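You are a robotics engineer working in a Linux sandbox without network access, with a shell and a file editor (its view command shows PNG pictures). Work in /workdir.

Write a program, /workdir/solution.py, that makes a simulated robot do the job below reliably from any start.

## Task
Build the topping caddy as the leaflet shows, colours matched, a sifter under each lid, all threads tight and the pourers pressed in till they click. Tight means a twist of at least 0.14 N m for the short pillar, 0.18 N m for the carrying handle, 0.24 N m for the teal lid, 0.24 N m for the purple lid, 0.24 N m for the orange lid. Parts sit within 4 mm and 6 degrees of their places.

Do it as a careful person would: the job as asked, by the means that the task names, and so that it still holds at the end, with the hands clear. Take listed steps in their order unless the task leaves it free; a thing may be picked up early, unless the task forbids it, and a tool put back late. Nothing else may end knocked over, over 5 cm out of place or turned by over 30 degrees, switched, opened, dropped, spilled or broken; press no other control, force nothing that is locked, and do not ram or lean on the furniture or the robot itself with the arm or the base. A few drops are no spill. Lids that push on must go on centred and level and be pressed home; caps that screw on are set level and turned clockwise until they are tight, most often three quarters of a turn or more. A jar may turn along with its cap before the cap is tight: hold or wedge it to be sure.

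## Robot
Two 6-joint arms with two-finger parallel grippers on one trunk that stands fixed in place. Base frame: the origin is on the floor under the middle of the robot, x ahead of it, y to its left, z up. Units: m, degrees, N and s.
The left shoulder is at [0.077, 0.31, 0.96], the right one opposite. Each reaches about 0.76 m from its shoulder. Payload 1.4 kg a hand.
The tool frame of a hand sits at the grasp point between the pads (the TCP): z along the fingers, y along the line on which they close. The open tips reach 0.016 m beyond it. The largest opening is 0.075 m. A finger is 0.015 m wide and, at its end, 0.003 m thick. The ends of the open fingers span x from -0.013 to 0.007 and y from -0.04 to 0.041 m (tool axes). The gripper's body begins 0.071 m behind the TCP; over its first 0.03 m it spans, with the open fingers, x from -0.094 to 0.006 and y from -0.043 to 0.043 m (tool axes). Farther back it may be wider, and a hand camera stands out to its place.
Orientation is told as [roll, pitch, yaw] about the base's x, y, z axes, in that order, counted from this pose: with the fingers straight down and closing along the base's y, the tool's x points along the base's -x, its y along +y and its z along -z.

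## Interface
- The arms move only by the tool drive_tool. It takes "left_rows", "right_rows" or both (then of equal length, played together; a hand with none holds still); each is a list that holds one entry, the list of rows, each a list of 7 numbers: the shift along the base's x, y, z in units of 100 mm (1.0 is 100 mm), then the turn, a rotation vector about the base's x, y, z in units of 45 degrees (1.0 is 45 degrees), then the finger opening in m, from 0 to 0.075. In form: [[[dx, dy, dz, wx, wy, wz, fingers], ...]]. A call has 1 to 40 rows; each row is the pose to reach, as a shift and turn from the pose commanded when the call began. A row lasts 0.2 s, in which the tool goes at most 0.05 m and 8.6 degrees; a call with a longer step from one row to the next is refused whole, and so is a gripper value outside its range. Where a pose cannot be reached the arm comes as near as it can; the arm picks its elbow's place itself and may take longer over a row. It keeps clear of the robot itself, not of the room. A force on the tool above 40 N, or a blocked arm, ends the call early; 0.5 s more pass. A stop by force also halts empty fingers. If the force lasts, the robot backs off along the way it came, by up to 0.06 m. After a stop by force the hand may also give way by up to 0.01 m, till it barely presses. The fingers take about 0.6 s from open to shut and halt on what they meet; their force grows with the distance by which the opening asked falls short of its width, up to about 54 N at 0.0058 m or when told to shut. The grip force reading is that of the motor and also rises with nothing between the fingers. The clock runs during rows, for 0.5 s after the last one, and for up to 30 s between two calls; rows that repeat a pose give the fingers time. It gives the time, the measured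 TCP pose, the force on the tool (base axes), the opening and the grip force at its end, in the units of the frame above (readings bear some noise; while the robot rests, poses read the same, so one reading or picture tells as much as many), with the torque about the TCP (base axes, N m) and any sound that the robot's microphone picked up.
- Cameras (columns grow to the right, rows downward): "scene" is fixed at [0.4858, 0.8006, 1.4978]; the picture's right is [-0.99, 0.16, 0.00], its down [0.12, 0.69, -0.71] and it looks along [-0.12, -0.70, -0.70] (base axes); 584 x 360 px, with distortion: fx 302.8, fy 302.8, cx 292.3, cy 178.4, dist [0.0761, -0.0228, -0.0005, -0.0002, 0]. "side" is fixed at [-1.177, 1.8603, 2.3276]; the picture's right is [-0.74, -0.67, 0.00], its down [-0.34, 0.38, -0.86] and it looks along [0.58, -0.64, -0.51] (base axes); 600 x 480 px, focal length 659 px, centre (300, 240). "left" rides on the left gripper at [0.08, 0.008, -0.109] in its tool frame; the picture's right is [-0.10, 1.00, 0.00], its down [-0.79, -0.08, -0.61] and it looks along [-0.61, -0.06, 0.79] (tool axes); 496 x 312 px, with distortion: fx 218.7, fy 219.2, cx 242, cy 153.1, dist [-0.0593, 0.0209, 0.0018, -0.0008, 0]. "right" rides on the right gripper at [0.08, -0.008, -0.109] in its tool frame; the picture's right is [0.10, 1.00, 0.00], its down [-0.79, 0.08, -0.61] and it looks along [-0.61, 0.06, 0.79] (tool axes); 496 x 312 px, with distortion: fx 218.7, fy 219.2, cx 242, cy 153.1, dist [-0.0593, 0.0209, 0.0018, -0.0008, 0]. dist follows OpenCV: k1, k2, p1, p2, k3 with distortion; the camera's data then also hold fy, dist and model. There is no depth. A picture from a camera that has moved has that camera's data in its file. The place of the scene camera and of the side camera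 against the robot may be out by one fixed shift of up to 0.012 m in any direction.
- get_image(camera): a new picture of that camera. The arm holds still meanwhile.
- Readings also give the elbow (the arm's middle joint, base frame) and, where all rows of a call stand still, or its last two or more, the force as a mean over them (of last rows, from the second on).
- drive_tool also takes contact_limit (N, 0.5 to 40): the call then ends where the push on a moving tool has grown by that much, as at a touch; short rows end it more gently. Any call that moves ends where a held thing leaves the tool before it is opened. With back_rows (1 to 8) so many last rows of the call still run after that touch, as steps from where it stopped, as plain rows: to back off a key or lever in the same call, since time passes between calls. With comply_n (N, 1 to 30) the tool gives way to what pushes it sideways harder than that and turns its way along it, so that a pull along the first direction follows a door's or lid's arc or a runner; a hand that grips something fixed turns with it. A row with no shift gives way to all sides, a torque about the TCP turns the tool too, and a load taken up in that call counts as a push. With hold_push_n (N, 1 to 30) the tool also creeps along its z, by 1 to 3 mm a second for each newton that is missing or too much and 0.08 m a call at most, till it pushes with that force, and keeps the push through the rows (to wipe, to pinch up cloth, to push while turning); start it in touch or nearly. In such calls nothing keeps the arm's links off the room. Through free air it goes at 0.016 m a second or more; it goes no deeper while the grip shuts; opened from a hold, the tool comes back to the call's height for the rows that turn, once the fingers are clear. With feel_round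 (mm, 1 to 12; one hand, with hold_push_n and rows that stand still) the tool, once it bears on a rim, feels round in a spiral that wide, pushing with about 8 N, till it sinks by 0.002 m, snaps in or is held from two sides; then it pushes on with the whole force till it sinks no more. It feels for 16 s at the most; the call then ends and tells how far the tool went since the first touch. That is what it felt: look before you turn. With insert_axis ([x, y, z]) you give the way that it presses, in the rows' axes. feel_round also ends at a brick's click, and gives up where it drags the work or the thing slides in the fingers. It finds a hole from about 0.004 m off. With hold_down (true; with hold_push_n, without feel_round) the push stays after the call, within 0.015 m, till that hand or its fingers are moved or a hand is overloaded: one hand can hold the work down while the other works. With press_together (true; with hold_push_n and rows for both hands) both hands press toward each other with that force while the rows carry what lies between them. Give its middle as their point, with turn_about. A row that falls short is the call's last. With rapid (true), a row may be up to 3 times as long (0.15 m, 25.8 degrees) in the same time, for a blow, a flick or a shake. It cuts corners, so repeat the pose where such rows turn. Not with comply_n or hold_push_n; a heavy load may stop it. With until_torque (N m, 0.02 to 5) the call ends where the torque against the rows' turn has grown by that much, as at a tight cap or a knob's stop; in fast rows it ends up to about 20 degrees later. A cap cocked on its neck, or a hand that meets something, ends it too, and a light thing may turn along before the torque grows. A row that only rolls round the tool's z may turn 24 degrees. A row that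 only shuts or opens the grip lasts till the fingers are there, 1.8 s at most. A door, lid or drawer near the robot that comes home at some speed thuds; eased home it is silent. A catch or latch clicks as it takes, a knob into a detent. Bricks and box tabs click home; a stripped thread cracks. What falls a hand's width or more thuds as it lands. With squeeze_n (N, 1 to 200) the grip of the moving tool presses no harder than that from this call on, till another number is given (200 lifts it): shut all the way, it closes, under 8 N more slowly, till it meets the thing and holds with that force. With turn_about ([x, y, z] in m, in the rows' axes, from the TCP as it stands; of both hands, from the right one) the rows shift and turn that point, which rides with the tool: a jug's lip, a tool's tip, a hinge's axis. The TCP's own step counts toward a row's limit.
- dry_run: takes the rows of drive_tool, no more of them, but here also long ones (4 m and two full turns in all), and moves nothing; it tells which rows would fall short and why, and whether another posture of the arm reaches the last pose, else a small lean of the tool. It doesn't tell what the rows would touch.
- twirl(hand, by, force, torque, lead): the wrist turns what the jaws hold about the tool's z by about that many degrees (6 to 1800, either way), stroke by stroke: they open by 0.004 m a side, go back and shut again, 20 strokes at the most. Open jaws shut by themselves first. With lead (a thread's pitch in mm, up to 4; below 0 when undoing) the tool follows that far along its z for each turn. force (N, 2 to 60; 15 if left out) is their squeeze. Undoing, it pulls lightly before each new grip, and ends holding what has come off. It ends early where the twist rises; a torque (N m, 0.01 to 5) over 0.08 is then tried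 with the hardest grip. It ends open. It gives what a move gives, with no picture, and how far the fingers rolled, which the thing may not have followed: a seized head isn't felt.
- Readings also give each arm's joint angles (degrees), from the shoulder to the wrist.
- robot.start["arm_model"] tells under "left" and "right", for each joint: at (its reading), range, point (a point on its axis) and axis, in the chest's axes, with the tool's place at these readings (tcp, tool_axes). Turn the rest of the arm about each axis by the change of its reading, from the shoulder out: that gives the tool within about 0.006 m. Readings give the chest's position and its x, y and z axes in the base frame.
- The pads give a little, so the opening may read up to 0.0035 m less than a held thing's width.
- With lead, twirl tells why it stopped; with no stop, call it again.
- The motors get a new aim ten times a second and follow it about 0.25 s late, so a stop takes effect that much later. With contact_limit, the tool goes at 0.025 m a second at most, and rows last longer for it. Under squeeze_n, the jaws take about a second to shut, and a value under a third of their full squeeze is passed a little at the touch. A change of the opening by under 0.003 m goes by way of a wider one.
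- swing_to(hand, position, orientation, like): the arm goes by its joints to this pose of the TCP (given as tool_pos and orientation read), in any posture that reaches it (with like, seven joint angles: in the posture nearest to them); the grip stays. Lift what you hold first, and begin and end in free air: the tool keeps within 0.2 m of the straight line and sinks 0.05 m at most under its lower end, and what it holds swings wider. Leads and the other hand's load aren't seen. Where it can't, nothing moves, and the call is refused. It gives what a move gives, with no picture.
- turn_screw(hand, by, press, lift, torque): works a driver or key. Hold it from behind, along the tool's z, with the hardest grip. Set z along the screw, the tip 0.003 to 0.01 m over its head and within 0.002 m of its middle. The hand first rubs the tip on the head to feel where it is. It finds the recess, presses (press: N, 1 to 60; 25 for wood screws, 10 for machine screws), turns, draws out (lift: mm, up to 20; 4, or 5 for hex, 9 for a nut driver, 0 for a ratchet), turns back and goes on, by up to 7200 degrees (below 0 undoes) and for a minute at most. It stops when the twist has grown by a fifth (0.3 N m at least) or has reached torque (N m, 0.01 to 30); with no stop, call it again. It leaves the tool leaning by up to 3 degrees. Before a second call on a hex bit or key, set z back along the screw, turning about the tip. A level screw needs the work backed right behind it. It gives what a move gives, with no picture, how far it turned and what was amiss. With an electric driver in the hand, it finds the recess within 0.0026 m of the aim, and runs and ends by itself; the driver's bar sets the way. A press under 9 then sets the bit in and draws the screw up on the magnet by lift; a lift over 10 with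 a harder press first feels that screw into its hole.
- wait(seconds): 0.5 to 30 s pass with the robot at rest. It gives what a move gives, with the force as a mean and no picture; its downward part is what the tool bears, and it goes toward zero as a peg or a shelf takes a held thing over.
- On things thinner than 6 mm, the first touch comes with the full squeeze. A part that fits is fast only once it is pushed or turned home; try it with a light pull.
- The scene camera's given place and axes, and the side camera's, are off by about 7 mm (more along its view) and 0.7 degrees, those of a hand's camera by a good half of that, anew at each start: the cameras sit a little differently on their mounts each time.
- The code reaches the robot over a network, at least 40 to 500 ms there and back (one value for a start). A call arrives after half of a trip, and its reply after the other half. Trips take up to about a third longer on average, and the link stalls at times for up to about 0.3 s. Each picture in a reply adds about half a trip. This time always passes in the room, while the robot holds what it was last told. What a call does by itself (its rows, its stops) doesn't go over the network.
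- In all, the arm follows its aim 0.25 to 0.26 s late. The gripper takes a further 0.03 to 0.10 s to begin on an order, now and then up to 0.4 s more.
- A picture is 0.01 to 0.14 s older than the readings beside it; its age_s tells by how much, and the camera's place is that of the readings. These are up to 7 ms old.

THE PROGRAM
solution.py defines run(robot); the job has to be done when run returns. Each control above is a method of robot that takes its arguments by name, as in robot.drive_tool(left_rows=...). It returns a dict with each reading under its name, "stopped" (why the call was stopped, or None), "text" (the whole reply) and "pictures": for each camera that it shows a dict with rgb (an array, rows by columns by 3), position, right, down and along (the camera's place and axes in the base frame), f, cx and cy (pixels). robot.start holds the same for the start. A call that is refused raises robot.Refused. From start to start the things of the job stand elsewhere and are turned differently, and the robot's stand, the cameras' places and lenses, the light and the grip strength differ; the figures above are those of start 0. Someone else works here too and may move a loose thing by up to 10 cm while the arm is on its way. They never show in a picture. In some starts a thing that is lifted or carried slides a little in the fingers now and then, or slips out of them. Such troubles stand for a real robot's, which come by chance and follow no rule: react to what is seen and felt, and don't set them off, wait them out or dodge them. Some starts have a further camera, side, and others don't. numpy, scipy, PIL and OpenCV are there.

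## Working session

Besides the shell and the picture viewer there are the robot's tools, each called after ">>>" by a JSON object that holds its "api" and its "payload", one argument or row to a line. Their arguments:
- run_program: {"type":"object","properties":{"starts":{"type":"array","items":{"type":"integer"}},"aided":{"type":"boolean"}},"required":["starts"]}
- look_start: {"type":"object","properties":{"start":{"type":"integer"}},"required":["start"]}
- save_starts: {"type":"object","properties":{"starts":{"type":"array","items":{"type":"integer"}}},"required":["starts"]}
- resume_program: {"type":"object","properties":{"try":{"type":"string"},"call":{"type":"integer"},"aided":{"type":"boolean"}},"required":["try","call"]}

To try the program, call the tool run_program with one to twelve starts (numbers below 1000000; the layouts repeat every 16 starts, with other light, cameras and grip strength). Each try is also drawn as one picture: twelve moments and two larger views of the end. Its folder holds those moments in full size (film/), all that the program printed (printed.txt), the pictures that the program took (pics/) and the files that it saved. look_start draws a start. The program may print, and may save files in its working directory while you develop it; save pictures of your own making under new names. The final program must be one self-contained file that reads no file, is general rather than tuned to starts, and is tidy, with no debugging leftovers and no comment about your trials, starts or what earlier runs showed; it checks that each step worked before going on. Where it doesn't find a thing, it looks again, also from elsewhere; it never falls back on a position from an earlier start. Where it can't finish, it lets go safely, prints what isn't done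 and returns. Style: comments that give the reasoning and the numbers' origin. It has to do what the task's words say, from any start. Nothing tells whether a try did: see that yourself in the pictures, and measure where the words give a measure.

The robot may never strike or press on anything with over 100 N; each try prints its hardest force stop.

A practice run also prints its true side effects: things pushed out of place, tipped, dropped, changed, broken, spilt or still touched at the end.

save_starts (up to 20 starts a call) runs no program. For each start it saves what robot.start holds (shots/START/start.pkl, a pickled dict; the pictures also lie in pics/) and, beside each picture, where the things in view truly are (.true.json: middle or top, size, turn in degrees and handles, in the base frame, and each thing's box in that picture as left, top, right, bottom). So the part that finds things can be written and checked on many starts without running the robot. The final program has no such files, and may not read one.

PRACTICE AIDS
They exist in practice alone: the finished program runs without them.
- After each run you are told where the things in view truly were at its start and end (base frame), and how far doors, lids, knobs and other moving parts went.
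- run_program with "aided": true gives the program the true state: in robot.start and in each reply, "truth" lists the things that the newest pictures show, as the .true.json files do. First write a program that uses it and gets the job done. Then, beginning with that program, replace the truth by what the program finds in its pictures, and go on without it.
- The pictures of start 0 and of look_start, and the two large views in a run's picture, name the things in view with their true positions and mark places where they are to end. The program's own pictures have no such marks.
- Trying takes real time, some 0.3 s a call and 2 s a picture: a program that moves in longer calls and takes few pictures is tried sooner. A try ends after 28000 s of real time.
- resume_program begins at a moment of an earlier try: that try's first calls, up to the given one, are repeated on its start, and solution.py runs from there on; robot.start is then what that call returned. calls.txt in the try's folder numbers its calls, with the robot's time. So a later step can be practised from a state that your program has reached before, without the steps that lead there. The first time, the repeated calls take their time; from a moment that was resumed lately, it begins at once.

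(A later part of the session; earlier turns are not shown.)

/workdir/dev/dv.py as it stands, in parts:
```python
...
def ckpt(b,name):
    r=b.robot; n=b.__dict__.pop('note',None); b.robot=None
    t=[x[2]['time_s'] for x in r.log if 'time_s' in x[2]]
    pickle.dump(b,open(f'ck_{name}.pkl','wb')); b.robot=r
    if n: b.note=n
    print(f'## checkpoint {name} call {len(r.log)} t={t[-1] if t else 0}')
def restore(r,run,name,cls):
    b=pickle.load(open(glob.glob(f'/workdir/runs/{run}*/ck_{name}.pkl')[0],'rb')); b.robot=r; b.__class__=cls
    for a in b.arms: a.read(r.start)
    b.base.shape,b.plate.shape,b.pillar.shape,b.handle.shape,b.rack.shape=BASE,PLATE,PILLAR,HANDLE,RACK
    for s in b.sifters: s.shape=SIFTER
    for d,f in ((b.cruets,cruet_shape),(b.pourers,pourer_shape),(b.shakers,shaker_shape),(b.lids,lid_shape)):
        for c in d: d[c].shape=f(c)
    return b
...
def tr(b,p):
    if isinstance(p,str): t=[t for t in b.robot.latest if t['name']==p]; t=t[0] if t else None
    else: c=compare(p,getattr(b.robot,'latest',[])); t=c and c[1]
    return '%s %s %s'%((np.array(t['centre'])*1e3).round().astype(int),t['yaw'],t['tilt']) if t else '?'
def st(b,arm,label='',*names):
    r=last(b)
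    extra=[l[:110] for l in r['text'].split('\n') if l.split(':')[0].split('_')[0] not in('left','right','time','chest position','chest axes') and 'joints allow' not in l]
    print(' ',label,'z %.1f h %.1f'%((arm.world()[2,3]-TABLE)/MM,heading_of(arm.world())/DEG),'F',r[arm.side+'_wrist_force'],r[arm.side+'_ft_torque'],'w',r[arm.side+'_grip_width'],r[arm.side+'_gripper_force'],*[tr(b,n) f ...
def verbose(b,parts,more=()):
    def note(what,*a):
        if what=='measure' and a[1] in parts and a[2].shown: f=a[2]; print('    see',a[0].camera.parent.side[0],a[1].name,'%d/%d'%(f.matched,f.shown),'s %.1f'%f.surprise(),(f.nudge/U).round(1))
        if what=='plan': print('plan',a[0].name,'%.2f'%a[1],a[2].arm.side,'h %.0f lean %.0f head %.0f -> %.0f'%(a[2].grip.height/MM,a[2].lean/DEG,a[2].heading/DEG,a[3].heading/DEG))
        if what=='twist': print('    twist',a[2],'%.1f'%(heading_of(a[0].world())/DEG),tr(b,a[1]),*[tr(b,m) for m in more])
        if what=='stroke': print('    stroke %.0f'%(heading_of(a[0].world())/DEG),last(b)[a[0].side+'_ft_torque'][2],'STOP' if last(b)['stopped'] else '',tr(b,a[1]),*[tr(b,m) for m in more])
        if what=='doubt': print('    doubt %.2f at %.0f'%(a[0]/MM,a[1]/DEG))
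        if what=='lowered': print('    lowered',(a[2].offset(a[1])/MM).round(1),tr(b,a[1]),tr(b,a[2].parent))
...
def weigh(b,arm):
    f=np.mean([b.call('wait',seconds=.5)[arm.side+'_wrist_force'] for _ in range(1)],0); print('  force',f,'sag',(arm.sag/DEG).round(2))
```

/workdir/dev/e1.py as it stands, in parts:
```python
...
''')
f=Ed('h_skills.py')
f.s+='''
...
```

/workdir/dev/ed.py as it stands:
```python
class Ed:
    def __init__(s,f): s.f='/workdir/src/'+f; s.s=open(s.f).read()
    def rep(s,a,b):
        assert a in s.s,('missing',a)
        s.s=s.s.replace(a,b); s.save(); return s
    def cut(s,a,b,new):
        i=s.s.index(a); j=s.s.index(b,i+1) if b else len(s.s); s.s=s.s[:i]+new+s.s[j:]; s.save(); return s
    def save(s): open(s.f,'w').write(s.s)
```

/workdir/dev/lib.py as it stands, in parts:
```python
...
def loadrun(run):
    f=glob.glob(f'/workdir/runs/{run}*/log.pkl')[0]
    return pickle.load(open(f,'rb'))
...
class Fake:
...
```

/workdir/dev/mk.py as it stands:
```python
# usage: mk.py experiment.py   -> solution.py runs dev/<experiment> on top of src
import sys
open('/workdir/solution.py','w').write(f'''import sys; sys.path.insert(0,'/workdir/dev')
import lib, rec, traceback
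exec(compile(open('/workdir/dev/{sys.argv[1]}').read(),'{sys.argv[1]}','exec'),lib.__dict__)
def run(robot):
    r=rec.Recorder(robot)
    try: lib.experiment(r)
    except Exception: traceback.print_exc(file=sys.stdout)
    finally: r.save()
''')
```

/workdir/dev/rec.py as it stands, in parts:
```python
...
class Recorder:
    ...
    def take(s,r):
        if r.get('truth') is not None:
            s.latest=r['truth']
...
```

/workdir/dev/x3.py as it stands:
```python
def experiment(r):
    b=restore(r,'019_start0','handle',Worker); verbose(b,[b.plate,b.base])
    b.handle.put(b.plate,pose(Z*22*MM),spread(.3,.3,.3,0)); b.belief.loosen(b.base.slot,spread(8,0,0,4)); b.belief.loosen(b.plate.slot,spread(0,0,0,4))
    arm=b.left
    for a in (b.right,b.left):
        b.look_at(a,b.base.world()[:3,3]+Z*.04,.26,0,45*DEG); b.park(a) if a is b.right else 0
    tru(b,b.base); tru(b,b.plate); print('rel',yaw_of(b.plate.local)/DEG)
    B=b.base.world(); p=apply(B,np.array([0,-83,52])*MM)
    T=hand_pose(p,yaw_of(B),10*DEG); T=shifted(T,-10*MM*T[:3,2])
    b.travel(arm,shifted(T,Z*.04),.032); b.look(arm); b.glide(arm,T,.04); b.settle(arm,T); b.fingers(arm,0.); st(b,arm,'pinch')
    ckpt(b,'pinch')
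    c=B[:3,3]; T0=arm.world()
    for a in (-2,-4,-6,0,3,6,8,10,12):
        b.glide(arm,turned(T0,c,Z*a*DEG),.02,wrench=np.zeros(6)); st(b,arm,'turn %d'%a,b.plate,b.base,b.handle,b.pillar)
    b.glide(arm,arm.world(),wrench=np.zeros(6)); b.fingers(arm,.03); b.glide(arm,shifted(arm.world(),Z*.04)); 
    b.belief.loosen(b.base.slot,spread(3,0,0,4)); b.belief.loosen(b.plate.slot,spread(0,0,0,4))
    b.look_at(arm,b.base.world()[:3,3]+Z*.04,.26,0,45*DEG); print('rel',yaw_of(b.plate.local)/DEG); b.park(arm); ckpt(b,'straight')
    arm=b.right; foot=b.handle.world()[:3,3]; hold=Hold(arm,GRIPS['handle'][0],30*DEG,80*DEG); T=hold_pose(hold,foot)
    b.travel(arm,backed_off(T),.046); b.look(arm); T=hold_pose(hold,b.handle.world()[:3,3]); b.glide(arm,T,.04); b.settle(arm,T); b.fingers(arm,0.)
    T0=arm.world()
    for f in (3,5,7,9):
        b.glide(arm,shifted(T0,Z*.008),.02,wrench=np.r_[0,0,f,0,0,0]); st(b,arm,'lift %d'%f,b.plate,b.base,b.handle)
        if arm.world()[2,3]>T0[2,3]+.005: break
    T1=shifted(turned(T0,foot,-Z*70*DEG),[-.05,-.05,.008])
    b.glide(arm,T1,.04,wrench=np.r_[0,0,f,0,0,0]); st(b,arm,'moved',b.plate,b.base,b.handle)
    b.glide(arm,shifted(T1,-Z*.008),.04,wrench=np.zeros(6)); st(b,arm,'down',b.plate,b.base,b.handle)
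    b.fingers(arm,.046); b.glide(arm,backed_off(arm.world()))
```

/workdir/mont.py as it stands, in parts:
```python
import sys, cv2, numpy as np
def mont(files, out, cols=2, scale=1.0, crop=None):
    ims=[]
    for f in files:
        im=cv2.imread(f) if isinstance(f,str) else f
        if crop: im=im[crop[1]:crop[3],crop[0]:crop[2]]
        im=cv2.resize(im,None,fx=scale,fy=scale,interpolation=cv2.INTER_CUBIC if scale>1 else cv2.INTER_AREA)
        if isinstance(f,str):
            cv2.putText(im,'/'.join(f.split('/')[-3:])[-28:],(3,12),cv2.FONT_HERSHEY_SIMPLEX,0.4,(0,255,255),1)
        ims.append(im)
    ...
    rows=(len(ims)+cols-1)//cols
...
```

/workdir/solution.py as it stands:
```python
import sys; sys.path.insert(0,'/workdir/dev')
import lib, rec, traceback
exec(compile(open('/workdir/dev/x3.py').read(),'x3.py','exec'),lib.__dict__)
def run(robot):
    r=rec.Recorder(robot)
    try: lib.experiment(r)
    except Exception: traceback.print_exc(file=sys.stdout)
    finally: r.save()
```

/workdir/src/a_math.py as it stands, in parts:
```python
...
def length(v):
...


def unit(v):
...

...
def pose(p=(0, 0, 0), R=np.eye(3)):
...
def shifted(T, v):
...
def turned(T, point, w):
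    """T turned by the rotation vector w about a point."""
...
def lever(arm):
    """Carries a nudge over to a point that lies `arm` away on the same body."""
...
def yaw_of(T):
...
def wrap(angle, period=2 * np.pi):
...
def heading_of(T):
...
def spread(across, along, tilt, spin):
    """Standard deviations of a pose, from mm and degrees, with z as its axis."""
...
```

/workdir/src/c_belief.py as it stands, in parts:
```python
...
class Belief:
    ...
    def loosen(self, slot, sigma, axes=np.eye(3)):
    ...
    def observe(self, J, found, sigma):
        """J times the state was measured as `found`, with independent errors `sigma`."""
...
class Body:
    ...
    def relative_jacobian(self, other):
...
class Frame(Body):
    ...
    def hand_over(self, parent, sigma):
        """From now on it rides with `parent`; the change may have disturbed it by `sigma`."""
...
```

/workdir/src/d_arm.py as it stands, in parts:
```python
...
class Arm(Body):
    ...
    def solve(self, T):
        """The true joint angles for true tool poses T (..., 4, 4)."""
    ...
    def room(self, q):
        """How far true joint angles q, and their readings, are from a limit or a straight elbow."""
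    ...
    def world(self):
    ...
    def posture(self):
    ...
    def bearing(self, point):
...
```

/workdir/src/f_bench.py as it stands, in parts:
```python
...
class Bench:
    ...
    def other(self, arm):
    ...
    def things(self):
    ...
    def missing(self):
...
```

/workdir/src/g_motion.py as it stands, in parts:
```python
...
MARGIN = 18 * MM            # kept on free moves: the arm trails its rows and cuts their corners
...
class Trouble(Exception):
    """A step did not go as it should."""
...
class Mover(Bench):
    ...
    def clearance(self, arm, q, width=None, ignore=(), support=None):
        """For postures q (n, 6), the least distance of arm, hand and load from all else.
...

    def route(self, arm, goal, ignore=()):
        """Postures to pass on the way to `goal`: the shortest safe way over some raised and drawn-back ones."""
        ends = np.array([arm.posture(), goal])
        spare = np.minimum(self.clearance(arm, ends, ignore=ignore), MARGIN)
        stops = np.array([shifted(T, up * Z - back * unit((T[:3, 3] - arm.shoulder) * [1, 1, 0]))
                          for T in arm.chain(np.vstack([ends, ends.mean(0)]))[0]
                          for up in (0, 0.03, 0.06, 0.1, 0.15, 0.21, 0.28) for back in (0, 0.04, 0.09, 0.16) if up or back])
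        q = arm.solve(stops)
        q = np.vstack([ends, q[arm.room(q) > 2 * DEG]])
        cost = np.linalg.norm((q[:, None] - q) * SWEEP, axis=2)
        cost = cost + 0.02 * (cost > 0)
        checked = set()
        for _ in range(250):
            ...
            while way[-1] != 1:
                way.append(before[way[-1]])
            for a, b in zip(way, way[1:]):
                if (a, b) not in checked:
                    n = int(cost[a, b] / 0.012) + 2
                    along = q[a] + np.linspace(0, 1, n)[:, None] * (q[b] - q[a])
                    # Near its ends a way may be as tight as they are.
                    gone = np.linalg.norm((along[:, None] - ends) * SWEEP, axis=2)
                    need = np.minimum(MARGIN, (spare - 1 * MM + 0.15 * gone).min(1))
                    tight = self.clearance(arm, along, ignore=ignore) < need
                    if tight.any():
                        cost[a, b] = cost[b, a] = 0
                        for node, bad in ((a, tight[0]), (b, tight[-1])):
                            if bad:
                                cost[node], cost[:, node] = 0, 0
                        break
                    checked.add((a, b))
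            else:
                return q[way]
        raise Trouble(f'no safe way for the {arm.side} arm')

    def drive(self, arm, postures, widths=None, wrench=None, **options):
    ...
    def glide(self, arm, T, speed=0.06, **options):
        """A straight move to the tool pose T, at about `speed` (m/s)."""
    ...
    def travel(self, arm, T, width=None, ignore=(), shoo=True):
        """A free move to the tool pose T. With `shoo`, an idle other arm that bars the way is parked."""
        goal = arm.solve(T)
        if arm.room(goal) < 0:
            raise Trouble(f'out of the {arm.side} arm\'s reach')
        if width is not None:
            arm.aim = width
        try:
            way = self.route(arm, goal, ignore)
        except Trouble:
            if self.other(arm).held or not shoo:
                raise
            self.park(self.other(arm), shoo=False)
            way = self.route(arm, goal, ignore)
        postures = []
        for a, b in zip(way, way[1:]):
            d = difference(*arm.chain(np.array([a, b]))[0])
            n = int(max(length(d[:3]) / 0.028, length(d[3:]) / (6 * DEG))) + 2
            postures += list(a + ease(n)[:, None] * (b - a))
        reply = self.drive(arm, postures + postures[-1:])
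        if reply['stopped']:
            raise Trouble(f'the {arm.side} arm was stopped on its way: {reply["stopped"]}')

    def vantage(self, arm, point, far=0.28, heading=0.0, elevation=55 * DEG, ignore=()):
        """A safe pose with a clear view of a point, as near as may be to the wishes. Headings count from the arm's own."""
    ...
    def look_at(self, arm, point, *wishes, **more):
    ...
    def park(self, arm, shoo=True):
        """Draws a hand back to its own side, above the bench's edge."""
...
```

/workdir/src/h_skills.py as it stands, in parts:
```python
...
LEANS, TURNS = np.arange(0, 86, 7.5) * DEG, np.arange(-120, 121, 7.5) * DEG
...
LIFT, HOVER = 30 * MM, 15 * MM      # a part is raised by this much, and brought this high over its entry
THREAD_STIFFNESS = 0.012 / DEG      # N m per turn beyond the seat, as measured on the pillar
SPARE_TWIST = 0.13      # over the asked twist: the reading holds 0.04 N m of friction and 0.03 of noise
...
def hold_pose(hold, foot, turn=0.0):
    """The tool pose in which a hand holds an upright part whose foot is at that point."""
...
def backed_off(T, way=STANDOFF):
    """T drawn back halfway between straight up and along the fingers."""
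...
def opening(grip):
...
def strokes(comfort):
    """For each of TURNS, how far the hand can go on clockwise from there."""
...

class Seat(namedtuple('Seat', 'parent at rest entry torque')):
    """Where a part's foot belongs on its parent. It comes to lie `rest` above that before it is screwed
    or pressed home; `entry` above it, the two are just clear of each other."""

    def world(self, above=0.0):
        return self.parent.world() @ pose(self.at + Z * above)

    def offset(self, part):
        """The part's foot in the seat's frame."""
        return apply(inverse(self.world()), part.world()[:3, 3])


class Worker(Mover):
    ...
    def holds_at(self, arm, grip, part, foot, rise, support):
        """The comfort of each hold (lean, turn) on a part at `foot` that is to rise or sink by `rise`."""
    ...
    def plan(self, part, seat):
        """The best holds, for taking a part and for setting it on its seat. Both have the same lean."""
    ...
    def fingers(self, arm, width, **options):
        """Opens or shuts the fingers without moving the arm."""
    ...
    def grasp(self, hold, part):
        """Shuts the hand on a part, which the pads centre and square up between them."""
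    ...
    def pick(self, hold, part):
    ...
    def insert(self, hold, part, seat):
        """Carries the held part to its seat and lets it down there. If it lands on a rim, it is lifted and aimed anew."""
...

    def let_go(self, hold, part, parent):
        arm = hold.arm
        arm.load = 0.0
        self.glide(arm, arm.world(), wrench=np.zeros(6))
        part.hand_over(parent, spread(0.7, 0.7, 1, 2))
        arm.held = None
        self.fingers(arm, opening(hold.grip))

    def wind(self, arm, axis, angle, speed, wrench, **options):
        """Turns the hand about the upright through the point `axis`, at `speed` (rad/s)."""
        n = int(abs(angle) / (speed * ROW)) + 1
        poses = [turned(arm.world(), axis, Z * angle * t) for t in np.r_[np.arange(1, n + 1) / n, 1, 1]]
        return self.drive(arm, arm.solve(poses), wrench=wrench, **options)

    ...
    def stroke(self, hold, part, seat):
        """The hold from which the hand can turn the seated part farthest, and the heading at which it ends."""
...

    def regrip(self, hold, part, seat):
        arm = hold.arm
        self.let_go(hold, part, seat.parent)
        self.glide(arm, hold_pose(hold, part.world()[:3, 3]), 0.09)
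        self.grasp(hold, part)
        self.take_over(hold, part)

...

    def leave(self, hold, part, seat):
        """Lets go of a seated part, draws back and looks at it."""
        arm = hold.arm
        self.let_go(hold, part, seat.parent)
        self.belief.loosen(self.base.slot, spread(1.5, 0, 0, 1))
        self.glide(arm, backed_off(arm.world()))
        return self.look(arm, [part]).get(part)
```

>>> {"api": "resume_program", "payload": {
  "try": "019_start0",
  "call": 340,
  "aided": true
}}

```text
start 0: the program ran to its end; ended at 810 s after 0 calls; force stops 0; side effects: none; picture: runs/020_start0/film.png
truly, at the start (base frame, m): caddy base middle [0.478, 0.062, 0.757], turned -89.0 degrees; guard plate middle [0.588, 0.402, 0.751], turned -92.0 degrees; green cruet middle [0.737, -0.113, 0.807], turned -141.0 degrees; red cruet middle [0.732, -0.255, 0.807], turned -139.0 degrees; yellow cruet middle [0.621, -0.153, 0.807], turned -144.0 degrees; teal shaker middle [0.45, 0.37, 0.784], turned -65.0 degrees; sifter insert middle [0.342, 0.268, 0.749], turned -85.0 degrees; purple shaker middle [0.449, 0.497, 0.784], turned -83.0 degrees; sifter insert middle [0.349, 0.351, 0.749], turned -70.0 degrees; orange shaker middle [0.423, 0.251, 0.784], turned -62.0 degrees; sifter insert middle [0.371, 0.483, 0.749], turned -46.0 degrees; short pillar middle [0.449, -0.102, 0.768], turned -113.0 degrees; carrying handle middle [0.535, -0.32, 0.813], turned -90.0 degrees; green pourer middle [0.535, -0.26, 0.776], turned -90.0 degrees; red pourer middle [0.535, -0.14, 0.776], turned -90.0 degrees; yellow pourer middle [0.535, -0.2, 0.776], turned -90.0 degrees
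truly, at the end (base frame, m): caddy base middle [0.486, 0.058, 0.757], turned -85.0 degrees; guard plate middle [0.486, 0.058, 0.801], turned -89.0 degrees; green cruet middle [0.737, -0.113, 0.807], turned -141.0 degrees; red cruet middle [0.732, -0.255, 0.807], turned -139.0 degrees; yellow cruet middle [0.621, -0.153, 0.807], turned -144.0 degrees; teal shaker middle [0.45, 0.37, 0.784], turned -65.0 degrees; sifter insert middle [0.342, 0.268, 0.749], turned -85.0 degrees; purple shaker middle [0.449, 0.497, 0.784], turned -83.0 degrees; sifter insert middle [0.349, 0.351, 0.749], turned -70.0 degrees; orange shaker middle [0.423, 0.251, 0.784], turned -62.0 degrees; sifter insert middle [0.371, 0.483, 0.749], turned -46.0 degrees; short pillar middle [0.486, 0.058, 0.793], turned -86.0 degrees; carrying handle middle [0.486, 0.058, 0.879], turned 17.0 degrees; green pourer middle [0.535, -0.26, 0.776], turned -90.0 degrees; red pourer middle [0.535, -0.14, 0.776], turned -90.0 degrees; yellow pourer middle [0.535, -0.2, 0.776], turned -90.0 degrees
Traceback (most recent call last):
  File "solution.py", line 6, in run
    try: lib.experiment(r)
         ~~~~~~~~~~~~~~^^^
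  File "x3.py", line 6, in experiment
    for uv,col in items:
        ^^^^^^^^^^^^^^^^
  File "/workdir/src/g_motion.py", line 206, in look_at
    self.travel(arm, self.vantage(arm, np.asarray(point), *wishes, **more))
                     ~~~~~~~~~~~~^^^^^^^^^^^^^^^^^^^^^^^^^^^^^^^^^^^^^^^^^
  File "/workdir/src/g_motion.py", line 203, in vantage
    raise Trouble(f'the {arm.side} camera cannot get a view')
lib.Trouble: the right camera cannot get a view
```

```bash
cd /workdir/dev; sed -i 's/,.26,0,45\*DEG)/,.26,0,45*DEG,ignore=[b.plate,b.pillar,b.handle])/' x3.py; python3 mk.py x3.py
```

```text
(no output)
```

>>> {"api": "resume_program", "payload": {
  "try": "019_start0",
  "call": 340,
  "aided": true
}}

```text
start 0: the program ran to its end; ended at 854 s after 23 calls; force stops 0; side effects: none; picture: runs/021_start0/film.png
truly, at the start (base frame, m): caddy base middle [0.478, 0.062, 0.757], turned -89.0 degrees; guard plate middle [0.588, 0.402, 0.751], turned -92.0 degrees; green cruet middle [0.737, -0.113, 0.807], turned -141.0 degrees; red cruet middle [0.732, -0.255, 0.807], turned -139.0 degrees; yellow cruet middle [0.621, -0.153, 0.807], turned -144.0 degrees; teal shaker middle [0.45, 0.37, 0.784], turned -65.0 degrees; sifter insert middle [0.342, 0.268, 0.749], turned -85.0 degrees; purple shaker middle [0.449, 0.497, 0.784], turned -83.0 degrees; sifter insert middle [0.349, 0.351, 0.749], turned -70.0 degrees; orange shaker middle [0.423, 0.251, 0.784], turned -62.0 degrees; sifter insert middle [0.371, 0.483, 0.749], turned -46.0 degrees; short pillar middle [0.449, -0.102, 0.768], turned -113.0 degrees; carrying handle middle [0.535, -0.32, 0.813], turned -90.0 degrees; green pourer middle [0.535, -0.26, 0.776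], turned -90.0 degrees; red pourer middle [0.535, -0.14, 0.776], turned -90.0 degrees; yellow pourer middle [0.535, -0.2, 0.776], turned -90.0 degrees
truly, at the end (base frame, m): caddy base middle [0.486, 0.058, 0.757], turned -85.0 degrees; guard plate middle [0.486, 0.058, 0.801], turned -75.0 degrees; green cruet middle [0.737, -0.113, 0.807], turned -141.0 degrees; red cruet middle [0.732, -0.255, 0.807], turned -139.0 degrees; yellow cruet middle [0.621, -0.153, 0.807], turned -144.0 degrees; teal shaker middle [0.45, 0.37, 0.784], turned -65.0 degrees; sifter insert middle [0.342, 0.268, 0.749], turned -85.0 degrees; purple shaker middle [0.449, 0.497, 0.784], turned -83.0 degrees; sifter insert middle [0.349, 0.351, 0.749], turned -70.0 degrees; orange shaker middle [0.423, 0.251, 0.784], turned -62.0 degrees; sifter insert middle [0.371, 0.483, 0.749], turned -46.0 degrees; carrying handle middle [0.486, 0.058, 0.879], turned 31.0 degrees; green pourer middle [0.535, -0.26, 0.776], turned -90.0 degrees; red pourer middle [0.535, -0.14, 0.776], turned -90.0 degrees; yellow pourer middle [0.535, -0.2, 0.776], turned -90.0 degrees; teal lid middle [0.349, -0.194, 0.751], turned -118.0 degrees
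0. ]
    see l plate 279/285 s 1.8 [ 0.1  0.4  0.  -0.1 -0.   0.1]
  pinch z 62.3 h -86.9 F [0.5, -0.7, 2.6] [-0.06, 0.04, -0.13] w 0.0101 54.0 
## checkpoint pinch call 10 t=833.4
  turn -2 z 62.5 h -88.1 F [0.5, -2.3, 0.8] [0.12, 0.06, 0.13] w 0.0101 53.7 [486  58 801] -88.0 0 [486  58 757] -85.0 0 [486  58 879] 18.0 0 ? 
  turn -4 z 62.4 h -89.7 F [0.5, -1.6, 0.0] [0.02, 0.04, 0.19] w 0.0101 53.9 [486  58 801] -89.0 0 [486  58 757] -85.0 0 [486  58 879] 17.0 0 ? 
  turn -6 z 62.5 h -90.6 F [1.7, -1.1, 1.0] [-0.04, -0.02, 0.37] w 0.01 54.0 [486  58 801] -89.0 0 [486  58 757] -85.0 0 [486  58 879] 17.0 0 ? 
  turn 0 z 62.4 h -87.8 F [-2.3, 2.4, 0.2] [-0.17, 0.06, -0.11] w 0.01 53.8 [486  58 801] -88.0 0 [486  58 757] -85.0 0 [486  58 879] 19.0 0 ? 
  turn 3 z 62.4 h -85.0 F [-4.5, 4.1, 0.6] [-0.08, -0.06, -0.18] w 0.01 53.8 [486  58 801] -85.0 0 [486  58 757] -85.0 0 [486  58 879] 21.0 0 ? 
  turn 6 z 63.0 h -82.1 F [1.5, -1.6, -0.7] [-0.07, -0.1, -0.13] w 0.01 54.6 [486  58 801] -82.0 0 [486  58 757] -85.0 0 [486  58 879] 24.0 0 ? 
  turn 8 z 62.5 h -79.7 F [-0.7, 0.8, 1.3] [-0.03, 0.02, -0.14] w 0.01 53.7 [486  58 801] -80.0 0 [486  58 757] -85.0 0 [486  58 879] 27.0 0 ? 
  turn 10 z 62.7 h -77.9 F [-1.4, 2.1, 0.2] [-0.11, -0.1, -0.14] w 0.01 53.9 [486  58 801] -78.0 0 [486  58 757] -85.0 0 [486  58 879] 28.0 0 ? 
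  turn 12 z 62.7 h -75.6 F [1.1, 1.6, 0.9] [-0.05, 0.09, -0.18] w 0.01 54.3 [486  58 801] -76.0 0 [486  58 757] -85.0 0 [486  58 879] 31.0 0 ? 
Traceback (most recent call last):
  File "/workdir/src/g_motion.py", line 171, in travel
    way = self.route(arm, goal, ignore)
  File "/workdir/src/g_motion.py", line 118, in route
    raise Trouble(f'no safe way for the {arm.side} arm')
lib.Trouble: no safe way for the left arm

During handling of the above exception, another exception occurred:

Traceback (most recent call last):
  File "solution.py", line 6, in run
    try: lib.experiment(r)
         ~~~~~~~~~~~~~~^^^
  File "x3.py", line 17, in experiment
    for t in json.load(open(f))['things']:
  File "/workdir/src/g_motion.py", line 206, in look_at
    self.travel(arm, self.vantage(arm, np.asarray(point), *wishes, **more))
    ~~~~~~~~~~~^^^^^^^^^^^^^^^^^^^^^^^^^^^^^^^^^^^^^^^^^^^^^^^^^^^^^^^^^^^^
  File "/workdir/src/g_motion.py", line 176, in travel
    way = self.route(arm, goal, ignore)
  File "/workdir/src/g_motion.py", line 118, in route
    raise Trouble(f'no safe way for the {arm.side} arm')
lib.Trouble: no safe way for the left arm
```

```bash
cd /workdir/runs; for r in 015 016 017; do echo "== $r"; grep -v "see " ${r}_start0/printed.txt | cut -c1-170 | tail -22; done; cat 021_start0/calls.txt | tail -24 | head -3; ls 021_start0
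```

```text
== 015
[0.03, 0.04, 0.06, 0.03, 0.09, 0.04]  360 z 51.6 h -72.4 F [-1.8, 0.9, 0.5] [-0.02, -0.11, 0.04] w 0.0252 54.3 [478  62 796] -98.0 0 [478  62 757] -89.0 0  
[0.01, 0.09, 0.07, 0.05, 0.04, 0.05]  450 z 51.4 h -72.2 F [-2.2, -0.3, 1.7] [-0.11, -0.15, 0.05] w 0.0221 54.4 [477  62 795] 168.0 0 [477  62 757] -89.0 0  
[0.04, 0.07, 0.05, 0.02, 0.02, -0.02]  540 z 50.8 h -72.8 F [-2.2, 0.4, 0.9] [0.02, 0.02, -0.02] w 0.025 54.8 [477  62 795] 80.0 0 [477  62 757] -89.0 0  
[0.03, 0.05, 0.06, 0.07, 0.05, 0.05]  630 z 49.6 h -74.3 F [-3.1, 1.1, 2.5] [-0.12, -0.3, 0.05] w 0.0221 54.0 [477  62 795] -13.0 0 [477  62 757] -89.0 0  
[0.03, 0.04, 0.04, -0.02, 0.03, 0.04]  720 z 49.7 h -74.1 F [-2.6, 0.4, 0.8] [-0.06, -0.11, 0.04] w 0.0252 53.7 [477  62 795] -102.0 0 [477  62 757] -89.0 0  
[0.04, 0.08, 0.05, 0.01, 0.06, 0.03]  810 z 51.1 h -74.7 F [-2.5, 0.6, 1.4] [0.01, -0.18, 0.03] w 0.022 54.2 [477  62 794] 166.0 0 [477  62 757] -89.0 0  
[0.04, 0.06, 0.06, 0.04, 0.02, 0.04]  900 z 49.7 h -74.5 F [-2.5, 0.1, 2.0] [0.09, 0.01, 0.04] w 0.0251 54.3 [477  62 794] 77.0 0 [478  62 757] -89.0 0  
[0.05, 0.06, 0.03, 0.04, 0.01, -0.02]  990 z 49.2 h -74.3 F [-2.7, 0.0, 2.0] [-0.09, -0.2, -0.02] w 0.0221 54.0 [477  62 794] -13.0 0 [477  62 757] -89.0 0  
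[-0.01, 0.05, 0.05, 0.05, 0.0, 0.04]  1080 z 49.1 h -74.0 F [-1.1, 0.2, 2.0] [-0.02, -0.1, 0.04] w 0.0252 53.6 [477  62 794] -102.0 0 [477  62 757] -89.0 0  
[0.04, 0.06, 0.05, 0.03, 0.04, 0.02]  1170 z 48.8 h -73.0 F [-0.9, 0.0, 2.2] [-0.02, -0.06, 0.02] w 0.0221 53.9 [477  62 793] 169.0 0 [477  62 757] -90.0 0  
[-0.01, 0.07, 0.04, 0.03, 0.04, 0.09]  1260 z 47.8 h -74.6 F [0.6, -0.4, 3.9] [-0.03, -0.03, 0.09] w 0.0252 54.3 [477  62 793] 79.0 0 [477  62 757] -89.0 0  
## checkpoint tight call 141 t=407.3
  +0 z 48.2 h -74.6 F [-2.3, 1.2, -0.2] [-0.03, -0.22, 0.01] w 0.0252 54.2 [477  62 793] 79.0 0 [477  62 757] -89.0 0  
  +1 z 48.5 h -75.4 F [-1.1, -0.8, 0.8] [0.07, 0.01, 0.01] w 0.0252 54.2 [477  62 793] 78.0 0 [477  62 757] -89.0 0  
  +2 z 48.5 h -76.6 F [0.3, 0.1, 1.2] [0.06, -0.08, -0.03] w 0.0252 54.5 [477  62 793] 77.0 0 [477  62 757] -89.0 0  
  +3 z 48.5 h -77.5 F [-2.0, 0.3, 0.7] [0.06, 0.12, 0.01] w 0.0252 54.4 [477  62 793] 76.0 0 [477  62 757] -89.0 0  
  +4 z 48.3 h -78.6 F [-1.6, 0.5, 1.6] [0.02, -0.19, 0.03] w 0.0252 54.3 [477  62 793] 75.0 0 [477  62 757] -89.0 0  
  +6 z 48.4 h -80.5 F [-1.6, 0.1, 1.0] [0.07, 0.07, 0.01] w 0.0252 54.3 [477  62 793] 73.0 0 [477  62 757] -89.0 0  
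  +8 z 48.5 h -82.2 F [-1.1, -0.1, 0.5] [0.06, 0.02, 0.06] w 0.0252 54.5 [477  62 793] 71.0 0 [477  62 757] -89.0 0  
  +10 z 48.5 h -84.2 F [-0.7, 0.6, 1.3] [-0.01, 0.01, 0.05] w 0.0252 54.0 [477  62 793] 69.0 0 [477  62 757] -89.0 0  
  +14 z 48.5 h -88.5 F [-1.8, 0.4, 0.2] [0.01, -0.03, 0.06] w 0.0252 53.9 [477  62 793] 65.0 0 [477  62 757] -89.0 0  
  +20 z 48.3 h -94.8 F [-2.0, 0.1, 0.6] [0.05, -0.03, 0.04] w 0.0252 54.2 [477  62 793] 59.0 0 [477  62 757] -89.0 0  
== 016
  1360 z 47.8 h -85.5 F [-1.8, 0.5, 0.9] [-0.1, -0.25, 0.03] w 0.0223 53.9 [477  62 793] -24.0 0 [477  62 757] -90.0 0  
  1407 z 48.0 h -31.4 F [-0.2, 0.0, 1.1] [0.01, -0.1, 0.02] w 0.0244 54.2 [477  62 793] -75.0 0 [477  62 757] -90.0 0 stopped in row 25 (left hand): the torque grew by th
## checkpoint tight call 11 t=451.7
  +0 z 48.0 h -31.4 F [-0.8, 0.8, 1.0] [0.07, -0.01, 0.04] w 0.0244 54.2 [477  62 793] -75.0 0 [477  62 757] -90.0 0  
  +1 z 48.0 h -31.7 F [-2.3, 1.0, 0.6] [0.03, -0.13, 0.2] w 0.0244 54.0 [477  62 793] -75.0 0 [477  62 757] -90.0 0  
  +2 z 47.8 h -32.7 F [-2.2, 0.1, 0.0] [0.07, -0.07, 0.17] w 0.0244 54.4 [477  62 793] -76.0 0 [477  62 757] -90.0 0  
  +3 z 47.7 h -33.5 F [-1.1, -0.1, 0.3] [0.06, -0.02, 0.19] w 0.0244 54.0 [477  62 793] -77.0 0 [477  62 757] -90.0 0  
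  +4 z 47.6 h -34.6 F [-0.5, -0.6, 0.6] [0.12, -0.1, 0.18] w 0.0244 53.9 [477  62 793] -78.0 0 [477  62 757] -90.0 0  
  +6 z 47.7 h -36.6 F [-0.2, 0.3, 0.1] [0.05, -0.04, 0.19] w 0.0244 54.3 [477  62 793] -80.0 0 [477  62 757] -90.0 0  
  +8 z 47.8 h -38.2 F [-1.7, 0.0, 0.0] [-0.02, 0.02, 0.27] w 0.0244 53.9 [477  62 793] -82.0 0 [477  62 757] -90.0 0  
  +10 z 47.9 h -40.4 F [-1.1, -0.6, 1.4] [0.1, -0.09, 0.27] w 0.0243 54.0 [477  62 793] -84.0 0 [477  62 757] -90.0 0  
  +14 z 47.9 h -44.2 F [0.3, -1.2, 1.3] [0.12, 0.04, 0.28] w 0.0243 54.1 [477  62 793] -88.0 0 [477  62 757] -90.0 0  
  +20 z 47.7 h -49.2 F [-1.2, -1.1, 0.9] [0.07, -0.04, 0.41] w 0.0244 54.3 [478  63 793] -92.0 0 [478  63 757] -91.0 0  
  +30 z 47.7 h -58.3 F [-2.3, -0.1, 0.6] [0.05, 0.03, 0.52] w 0.0251 54.2 [479  66 793] -97.0 0 [479  66 757] -96.0 0  
== 017
13.454054137354454
  down z 88.0 h -39.5 F [-0.5, 0.1, -1.4] [-0.03, -0.01, -0.03] w 0.0273 54.0 [478  62 815] -89.0 0 
2.8752320212582783
  down z 77.4 h -39.8 F [0.7, -0.9, -1.0] [0.04, 0.0, -0.02] w 0.0273 54.4 [478  62 804] -90.0 0 
-0.1262555435024293
  down z 74.4 h -39.9 F [0.3, 0.3, -1.5] [0.0, 0.01, 0.03] w 0.0273 54.3 [478  62 801] -90.0 0 
True [ 0.563  0.443 -0.132] [477  62 801] -90.0 0 [477  62 757] -90.0 0
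Traceback (most recent call last):
  File "solution.py", line 6, in run
    try: lib.experiment(r)
         ~~~~~~~~~~~~~~^^^
  File "x3.py", line 12, in experiment
    from mont import mont
    
  File "/workdir/src/g_motion.py", line 205, in park
    self.travel(arm, hand_pose([0.29, 0.40 * arm.sign, 0.97], 0.3 * arm.sign, 10 * DEG))
    ~~~~~~~~~~~^^^^^^^^^^^^^^^^^^^^^^^^^^^^^^^^^^^^^^^^^^^^^^^^^^^^^^^^^^^^^^^^^^^^^^^^^
  File "/workdir/src/g_motion.py", line 170, in travel
    way = self.route(arm, goal, ignore)
  File "/workdir/src/g_motion.py", line 118, in route
    raise Trouble(f'no safe way for the {arm.side} arm')
lib.Trouble: no safe way for the left arm
340 809.4 s drive_tool
341 814.0 s drive_tool
342 814.4 s get_image
calls.txt
ck_pinch.pkl
film
film.png
log.pkl
pics
printed.txt
solution.py
```

```bash
cd /workdir/dev; cat > w2.py <<'E'
from lib import *
import lib,sys,time
s0,log=loadrun('021'); r=Fake(); r.start=[x[2] for x in log if 'time_s' in x[2]][-1]
b=restore(r,'021','pinch',Worker); arm=b.left; arm.aim=.03
T=b.vantage(arm,b.base.world()[:3,3]+Z*.04,.26,0,45*DEG,ignore=[b.plate,b.pillar,b.handle])
ends=np.array([arm.posture(),arm.solve(T)]); print(ends/DEG,arm.limits.T/DEG,b.clearance(arm,ends)/MM,arm.world()[:3,3],T[:3,3],[p.name for p in b.missing()])
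for p in b.things():
    c=b.clearance(arm,ends,ignore=[q for q in b.things() if q is not p])/MM
    if c.min()<39: print(p.name,c)
for up in (0,.03,.06,.1):
    for back in (0,.04,.09):
        S=shifted(arm.world(),up*Z-back*unit((arm.world()[:3,3]-arm.shoulder)*[1,1,0])); q=arm.solve(S)
        print(up,back,'%.0f'%(arm.room(q)/DEG),b.clearance(arm,np.linspace(ends[0],q,6)).round(3)/MM)
E
python3 w2.py
```

```text
[[ 39.95   39.709  82.167  50.768  83.623 -35.263]
 [ 32.079  14.84  101.579  34.377  90.471   1.923]] [[-148.  -88.    2.  -88.    2. -118.]
 [ 173.  118.  175.   88.  178.  118.]] [14.877 24.779] [0.402 0.033 0.841] [0.421 0.081 0.93 ] []
plate [29.941 40.   ]
handle [14.877 24.779]
0 0 37 [15. 15. 15. 15. 15. 15.]
0 0.04 43 [15. 17. 20. 22. 26. 30.]
0 0.09 48 [15. 20. 26. 32. 32. 40.]
0.03 0 31 [15. 13. 13. 16. 14. 12.]
0.03 0.04 37 [15. 15. 22. 23. 25. 29.]
0.03 0.09 41 [15. 19. 29. 34. 40. 40.]
0.06 0 25 [15. 13. 14. 12. 17. 22.]
0.06 0.04 30 [15. 18. 19. 23. 31. 39.]
0.06 0.09 35 [15. 23. 26. 39. 40. 40.]
0.1 0 16 [15. 15. 11. 21. 26. 33.]
0.1 0.04 22 [15. 17. 21. 32. 40. 40.]
0.1 0.09 26 [15. 19. 31. 40. 40. 40.]
```

```bash
cd /workdir/dev; cat >> w2.py <<'E'
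n=[0]; orig=b.clearance
def cl(*a,**k):
    c=orig(*a,**k); n[0]+=1
    if n[0]<8: print((c/MM).round())
    return c
b.clearance=cl; t=time.time()
try: print(b.route(arm,ends[1])/DEG)
except Trouble as e: print(e)
print(n,time.time()-t)
E
python3 w2.py | tail -16; sed -n '/^def experiment/,$p' x3.py | sed -n '16,17p'; grep -n "turn 12" -A3 ../runs/021_start0/printed.txt | head; head -12 ../runs/021_start0/printed.txt; tail -5 ../runs/021_start0/calls.txt
```

```text
0.03 0.09 41 [15. 19. 29. 34. 40. 40.]
0.06 0 25 [15. 13. 14. 12. 17. 22.]
0.06 0.04 30 [15. 18. 19. 23. 31. 39.]
0.06 0.09 35 [15. 23. 26. 39. 40. 40.]
0.1 0 16 [15. 15. 11. 21. 26. 33.]
0.1 0.04 22 [15. 17. 21. 32. 40. 40.]
0.1 0.09 26 [15. 19. 31. 40. 40. 40.]
[15. 25.]
[15. 12. 11. 12. 12.  9.  6.  6.  5.  5.  7.  8.  8.  6.  7. 10. 12. 14. 16. 16. 18. 19. 20. 22. 23. 25.]
[15. 11. 14. 12.  9.  7. 10. 11. 14. 12. 15. 16. 17. 16.]
[15. 14. 15. 17. 21. 24. 23. 24. 24. 25. 27. 29.]
[15. 13. 13. 16. 16. 13. 12. 12. 14. 16. 19. 21. 21. 21. 24. 25. 27. 30. 32. 35. 38. 40.]
[15. 16. 17. 18. 19. 20. 21. 22. 23. 25. 26. 28. 30.]
[15. 11. 13. 12.  9.  8.  6.  9. 10. 11.  9. 11. 12. 14. 15. 15. 14. 16. 19. 21. 22. 23. 26. 30. 32.]
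no safe way for the left arm
[63] 0.6274509429931641
    b.belief.loosen(b.base.slot,spread(3,0,0,4)); b.belief.loosen(b.plate.slot,spread(0,0,0,4))
    b.look_at(arm,b.base.world()[:3,3]+Z*.04,.26,0,45*DEG,ignore=[b.plate,b.pillar,b.handle]); print('rel',yaw_of(b.plate.local)/DEG); b.park(arm); ckpt(b,'straight')
20:  turn 12 z 62.7 h -75.6 F [1.1, 1.6, 0.9] [-0.05, 0.09, -0.18] w 0.01 54.3 [486  58 801] -76.0 0 [486  58 757] -85.0 0 [486  58 879] 31.0 0 ? 
21-Traceback (most recent call last):
22-  File "/workdir/src/g_motion.py", line 171, in travel
23-    way = self.route(arm, goal, ignore)
    see r base 108/133 s 1.6 [ 8.8 -4.8 -0.4 -0.   0.   4.2]
    see r plate 295/302 s 1.5 [-0.4  0.5 -0.  -0.   0.  -3.5]
    see l base 121/122 s 1.0 [-0.3 -0.6 -0.5  0.   0.   0. ]
    see l plate 310/321 s 0.8 [-0.3 -0.1  0.2  0.1  0.   0. ]
   base belief-truth [-2.9 -4.   0.2] truth [0.486, 0.058, 0.757] -85.0 0 belief yaw -86 tilt 0.0
   plate belief-truth [-2.7 -4.1  0.2] truth [0.486, 0.058, 0.801] -89.0 0 belief yaw 90 tilt 0.0
rel 176.3693735741072
    see l base 102/111 s 1.8 [ 0.3  1.6 -0.3  0.2 -0.   0. ]
    see l plate 279/285 s 1.8 [ 0.1  0.4  0.  -0.1 -0.   0.1]
  pinch z 62.3 h -86.9 F [0.5, -0.7, 2.6] [-0.06, 0.04, -0.13] w 0.0101 54.0 
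## checkpoint pinch call 10 t=833.4
  turn -2 z 62.5 h -88.1 F [0.5, -2.3, 0.8] [0.12, 0.06, 0.13] w 0.0101 53.7 [486  58 801] -88.0 0 [486  58 757] -85.0 0 [486  58 879] 18.0 0 ? 
359 847.4 s drive_tool
360 848.7 s drive_tool
361 849.9 s drive_tool
362 851.8 s drive_tool
363 854.1 s drive_tool
```

```bash
cd /workdir/dev; cat > /tmp/e.py <<'E'
from ed import Ed
e=Ed('g_motion.py')
e.rep("(spare - 1 * MM + 0.15 * gone).min(1))","(spare - slack + 0.06 * gone).min(1))")
e.rep("need = np.minimum(MARGIN,","need = np.minimum(margin,")
e.rep("def route(self, arm, goal, ignore=()):","def route(self, arm, goal, ignore, margin):")
e.rep("spare = np.minimum(self.clearance(arm, ends, ignore=ignore), MARGIN)\n","spare = np.minimum(self.clearance(arm, ends, ignore=ignore), margin)\n        slack = np.clip(spare / 4, 1.5 * MM, 4 * MM)\n")
e.rep("""                return q[way]
        raise Trouble(f'no safe way for the {arm.side} arm')
""","""                return list(q[way])
        return []
""")
e.cut("        try:\n            way = self.route","        postures = []",'''        way = self.route(arm, goal, ignore, MARGIN)
        if not way and shoo and not self.other(arm).held:
            self.park(self.other(arm), shoo=False)
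            way = self.route(arm, goal, ignore, MARGIN)
        pace = 1 if way else 0.5        # a narrow way is taken slowly
        way = way or self.route(arm, goal, ignore, MARGIN / 2)
        if not way:
            raise Trouble(f'no safe way for the {arm.side} arm')
''')
e.rep("length(d[3:]) / (6 * DEG))) + 2","length(d[3:]) / (6 * DEG)) / pace) + 2")
e=Ed('h_skills.py')
e.cut("    def regrip(self","    def leave(",'''    def feel(self, hold, part):
        """The soft arm gives way to a seated part until the pads are centred on it, which tells where its axis is."""
        arm, up = hold.arm, part.world()[:3, 2] * hold.grip.height
        across, way = arm.world()[:3, 1], part.world()[:3, 3] + up - arm.world()[:3, 3]
        self.belief.loosen(self.base.slot, spread(0.5, 0, 0, 0.2))
        J = across @ (lever(up) @ part.relative_jacobian(arm))[:3]
        self.belief.observe(J[None], np.array([-way @ across]), [0.5 * MM])
        self.note('feel', way @ across)  # DEV

    def regrip(self, hold, part):
        arm = hold.arm
        self.open_hand(hold)
        self.glide(arm, hold_pose(hold, part.world()[:3, 3]), 0.09)
        self.grasp(hold, part)
        self.feel(hold, part)

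    def tighten(self, arm, part, seat, end):
        """Turns on in short steps till the thread is at its stop. False if it still runs or the stroke ends."""
        twist, firm, begun = 0.0, 0, heading_of(arm.world())
        while wrap(heading_of(arm.world()) - end) > 0 and wrap(begun - heading_of(arm.world())) < 60 * DEG:
            wrench = np.r_[0, 0, -seat.push, 0, 0, -max(twist, 0)]
            twist = self.twist(arm, self.wind(arm, part.world()[:3, 3], -6 * DEG, 20 * DEG, wrench))
            self.note('twist', arm, part, twist)  # DEV
            firm += twist > seat.torque + SPARE_TWIST
            if twist > seat.torque + STOP_TWIST or firm > 4:
                return True
        return False

    def screw(self, hold, part, seat):
        """Turns the held part clockwise, stroke by stroke, until it is tight."""
        arm, foot = hold.arm, seat.world()[:3, 3]
        # From here on it is the thread that tells where the part is. It sinks by `rest` on the way.
        part.put(seat.parent, pose(seat.at + Z * seat.rest / 2), spread(0.3, 1, 0.3, 15))
        arm.held = None
        self.feel(hold, part)
        comfort = self.holds_at(arm, hold.grip, part, foot, 0, seat.parent)[np.argmin(np.abs(LEANS - hold.lean))]
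        end = hold.heading - strokes(comfort)[np.argmin(np.abs(TURNS + arm.bearing(foot) - hold.heading))]
        next_stroke = self.stroke(hold, part, seat)
        for _ in range(60):
            while wrap(heading_of(arm.world()) - end) > 8 * DEG:
                reply = self.wind(arm, part.world()[:3, 3], wrap(end - heading_of(arm.world())), 30 * DEG,
                                  np.r_[0, 0, -1.5, 0, 0, 0], until_torque=0.2)
                self.note('stroke', arm, part)  # DEV
                self.feel(hold, part)
                if not reply['stopped']:
                    break
                if self.tighten(arm, part, seat, end):
                    return hold
            hold, end = next_stroke
            self.regrip(hold, part)
        raise Trouble(f'the {part.name} does not get tight')

''')
e.cut("    def let_go(self","    def wind(",'''    def open_hand(self, hold):
        """Stops pushing, so that the arm will not spring off, and opens the fingers."""
        arm = hold.arm
        arm.load = 0.0
        self.glide(arm, arm.world(), wrench=np.zeros(6))
        self.fingers(arm, opening(hold.grip))

''')
e.cut("        self.let_go(hold, part, seat.parent)\n        self.belief.loosen(self.base","        self.glide(arm, backed_off(arm.world()))",'''        if arm.held:
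            part.hand_over(seat.parent, spread(0.7, 0.7, 1, 2))
            arm.held = None
        self.open_hand(hold)
        self.belief.loosen(self.base.slot, spread(1.5, 0, 0, 1))
''')
e.rep("'parent at rest entry torque'","'parent at rest entry torque push'")
e.cut("THREAD_STIFFNESS =","PLAY =",'''# A thread's drag grows over its last 30 degrees, to about 0.12 N m over the asked twist; then comes a hard stop.
SPARE_TWIST = 0.1       # over the asked twist: the reading holds 0.04 N m of friction and 0.03 of noise
STOP_TWIST = 0.23       # and this much over it is only read at the stop
''')
E
PYTHONPATH=. python3 /tmp/e.py; sed -i "s/b.route(arm,ends\[1\])/np.array(b.route(arm,ends[1],(),MARGIN))/" w2.py; python3 w2.py | tail -6
cat >> dv.py <<'E'
def job(b,part,seat,more=()):
    verbose(b,[part],more); take,give=b.plan(part,seat); b.pick(take,part); weigh(b,take.arm); b.insert(give,part,seat); return give
def done(b,hold,part,seat):
    print('left',b.leave(hold,part,seat),(seat.offset(part)/MM).round(1),tr(b,part),tr(b,seat.parent),tr(b,b.base)); b.park(hold.arm)
E
cat > x3.py <<'E'
def experiment(r):
    b=restore(r,'021_start0','pinch',Worker); arm=b.left
    c=b.base.world()[:3,3]; T0=arm.world()
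    b.glide(arm,turned(T0,c,Z*3*DEG),.02,wrench=np.zeros(6)); st(b,arm,'turn',b.plate,b.base,b.handle,b.pillar)
    b.glide(arm,arm.world(),wrench=np.zeros(6)); b.fingers(arm,.03); b.glide(arm,shifted(arm.world(),Z*.04)); 
    b.belief.loosen(b.base.slot,spread(3,0,0,4)); b.belief.loosen(b.plate.slot,spread(0,0,0,4))
    b.look_at(arm,b.base.world()[:3,3]+Z*.04,.26,0,45*DEG,ignore=[b.plate,b.pillar,b.handle]); print('rel',yaw_of(b.plate.local)/DEG); b.park(arm); ckpt(b,'straight')
    part=sh=b.shakers['purple']; seat=Seat(b.base,np.r_[POCKETS['purple'],11]*MM,0,43*MM,0,0)
    done(b,job(b,part,seat),part,seat); ckpt(b,'shaker')
    part=b.sifters[0]; seat=Seat(sh,Z*79.4*MM,0,8*MM,0,0)
    done(b,job(b,part,seat),part,seat); ckpt(b,'sifter')
    part=b.lids['purple']; seat=Seat(sh,Z*77.5*MM,4*MM,20*MM,.24,15)
    give=job(b,part,seat,[sh]); arm=give.arm; ckpt(b,'lid')
    ax=sh.world()[:3,3]
    for i in range(6):
        b.wind(arm,ax,-10*DEG,30*DEG,np.r_[0,0,-2,0,0,0]); st(b,arm,'wind',part,sh)
E
python3 mk.py x3.py
```

```text
[15. 14. 15. 17. 21. 24. 23. 24. 24. 25. 27. 29.]
[29. 27. 27. 27. 25. 24. 23. 22. 21. 22. 24. 24. 25. 24. 24. 24. 25. 24. 25.]
[[ 39.95   39.709  82.167  50.768  83.623 -35.263]
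 [ 40.105  29.039  92.174  51.413  83.642 -35.108]
 [ 32.079  14.84  101.579  34.377  90.471   1.923]]
[5] 0.04388618469238281
```

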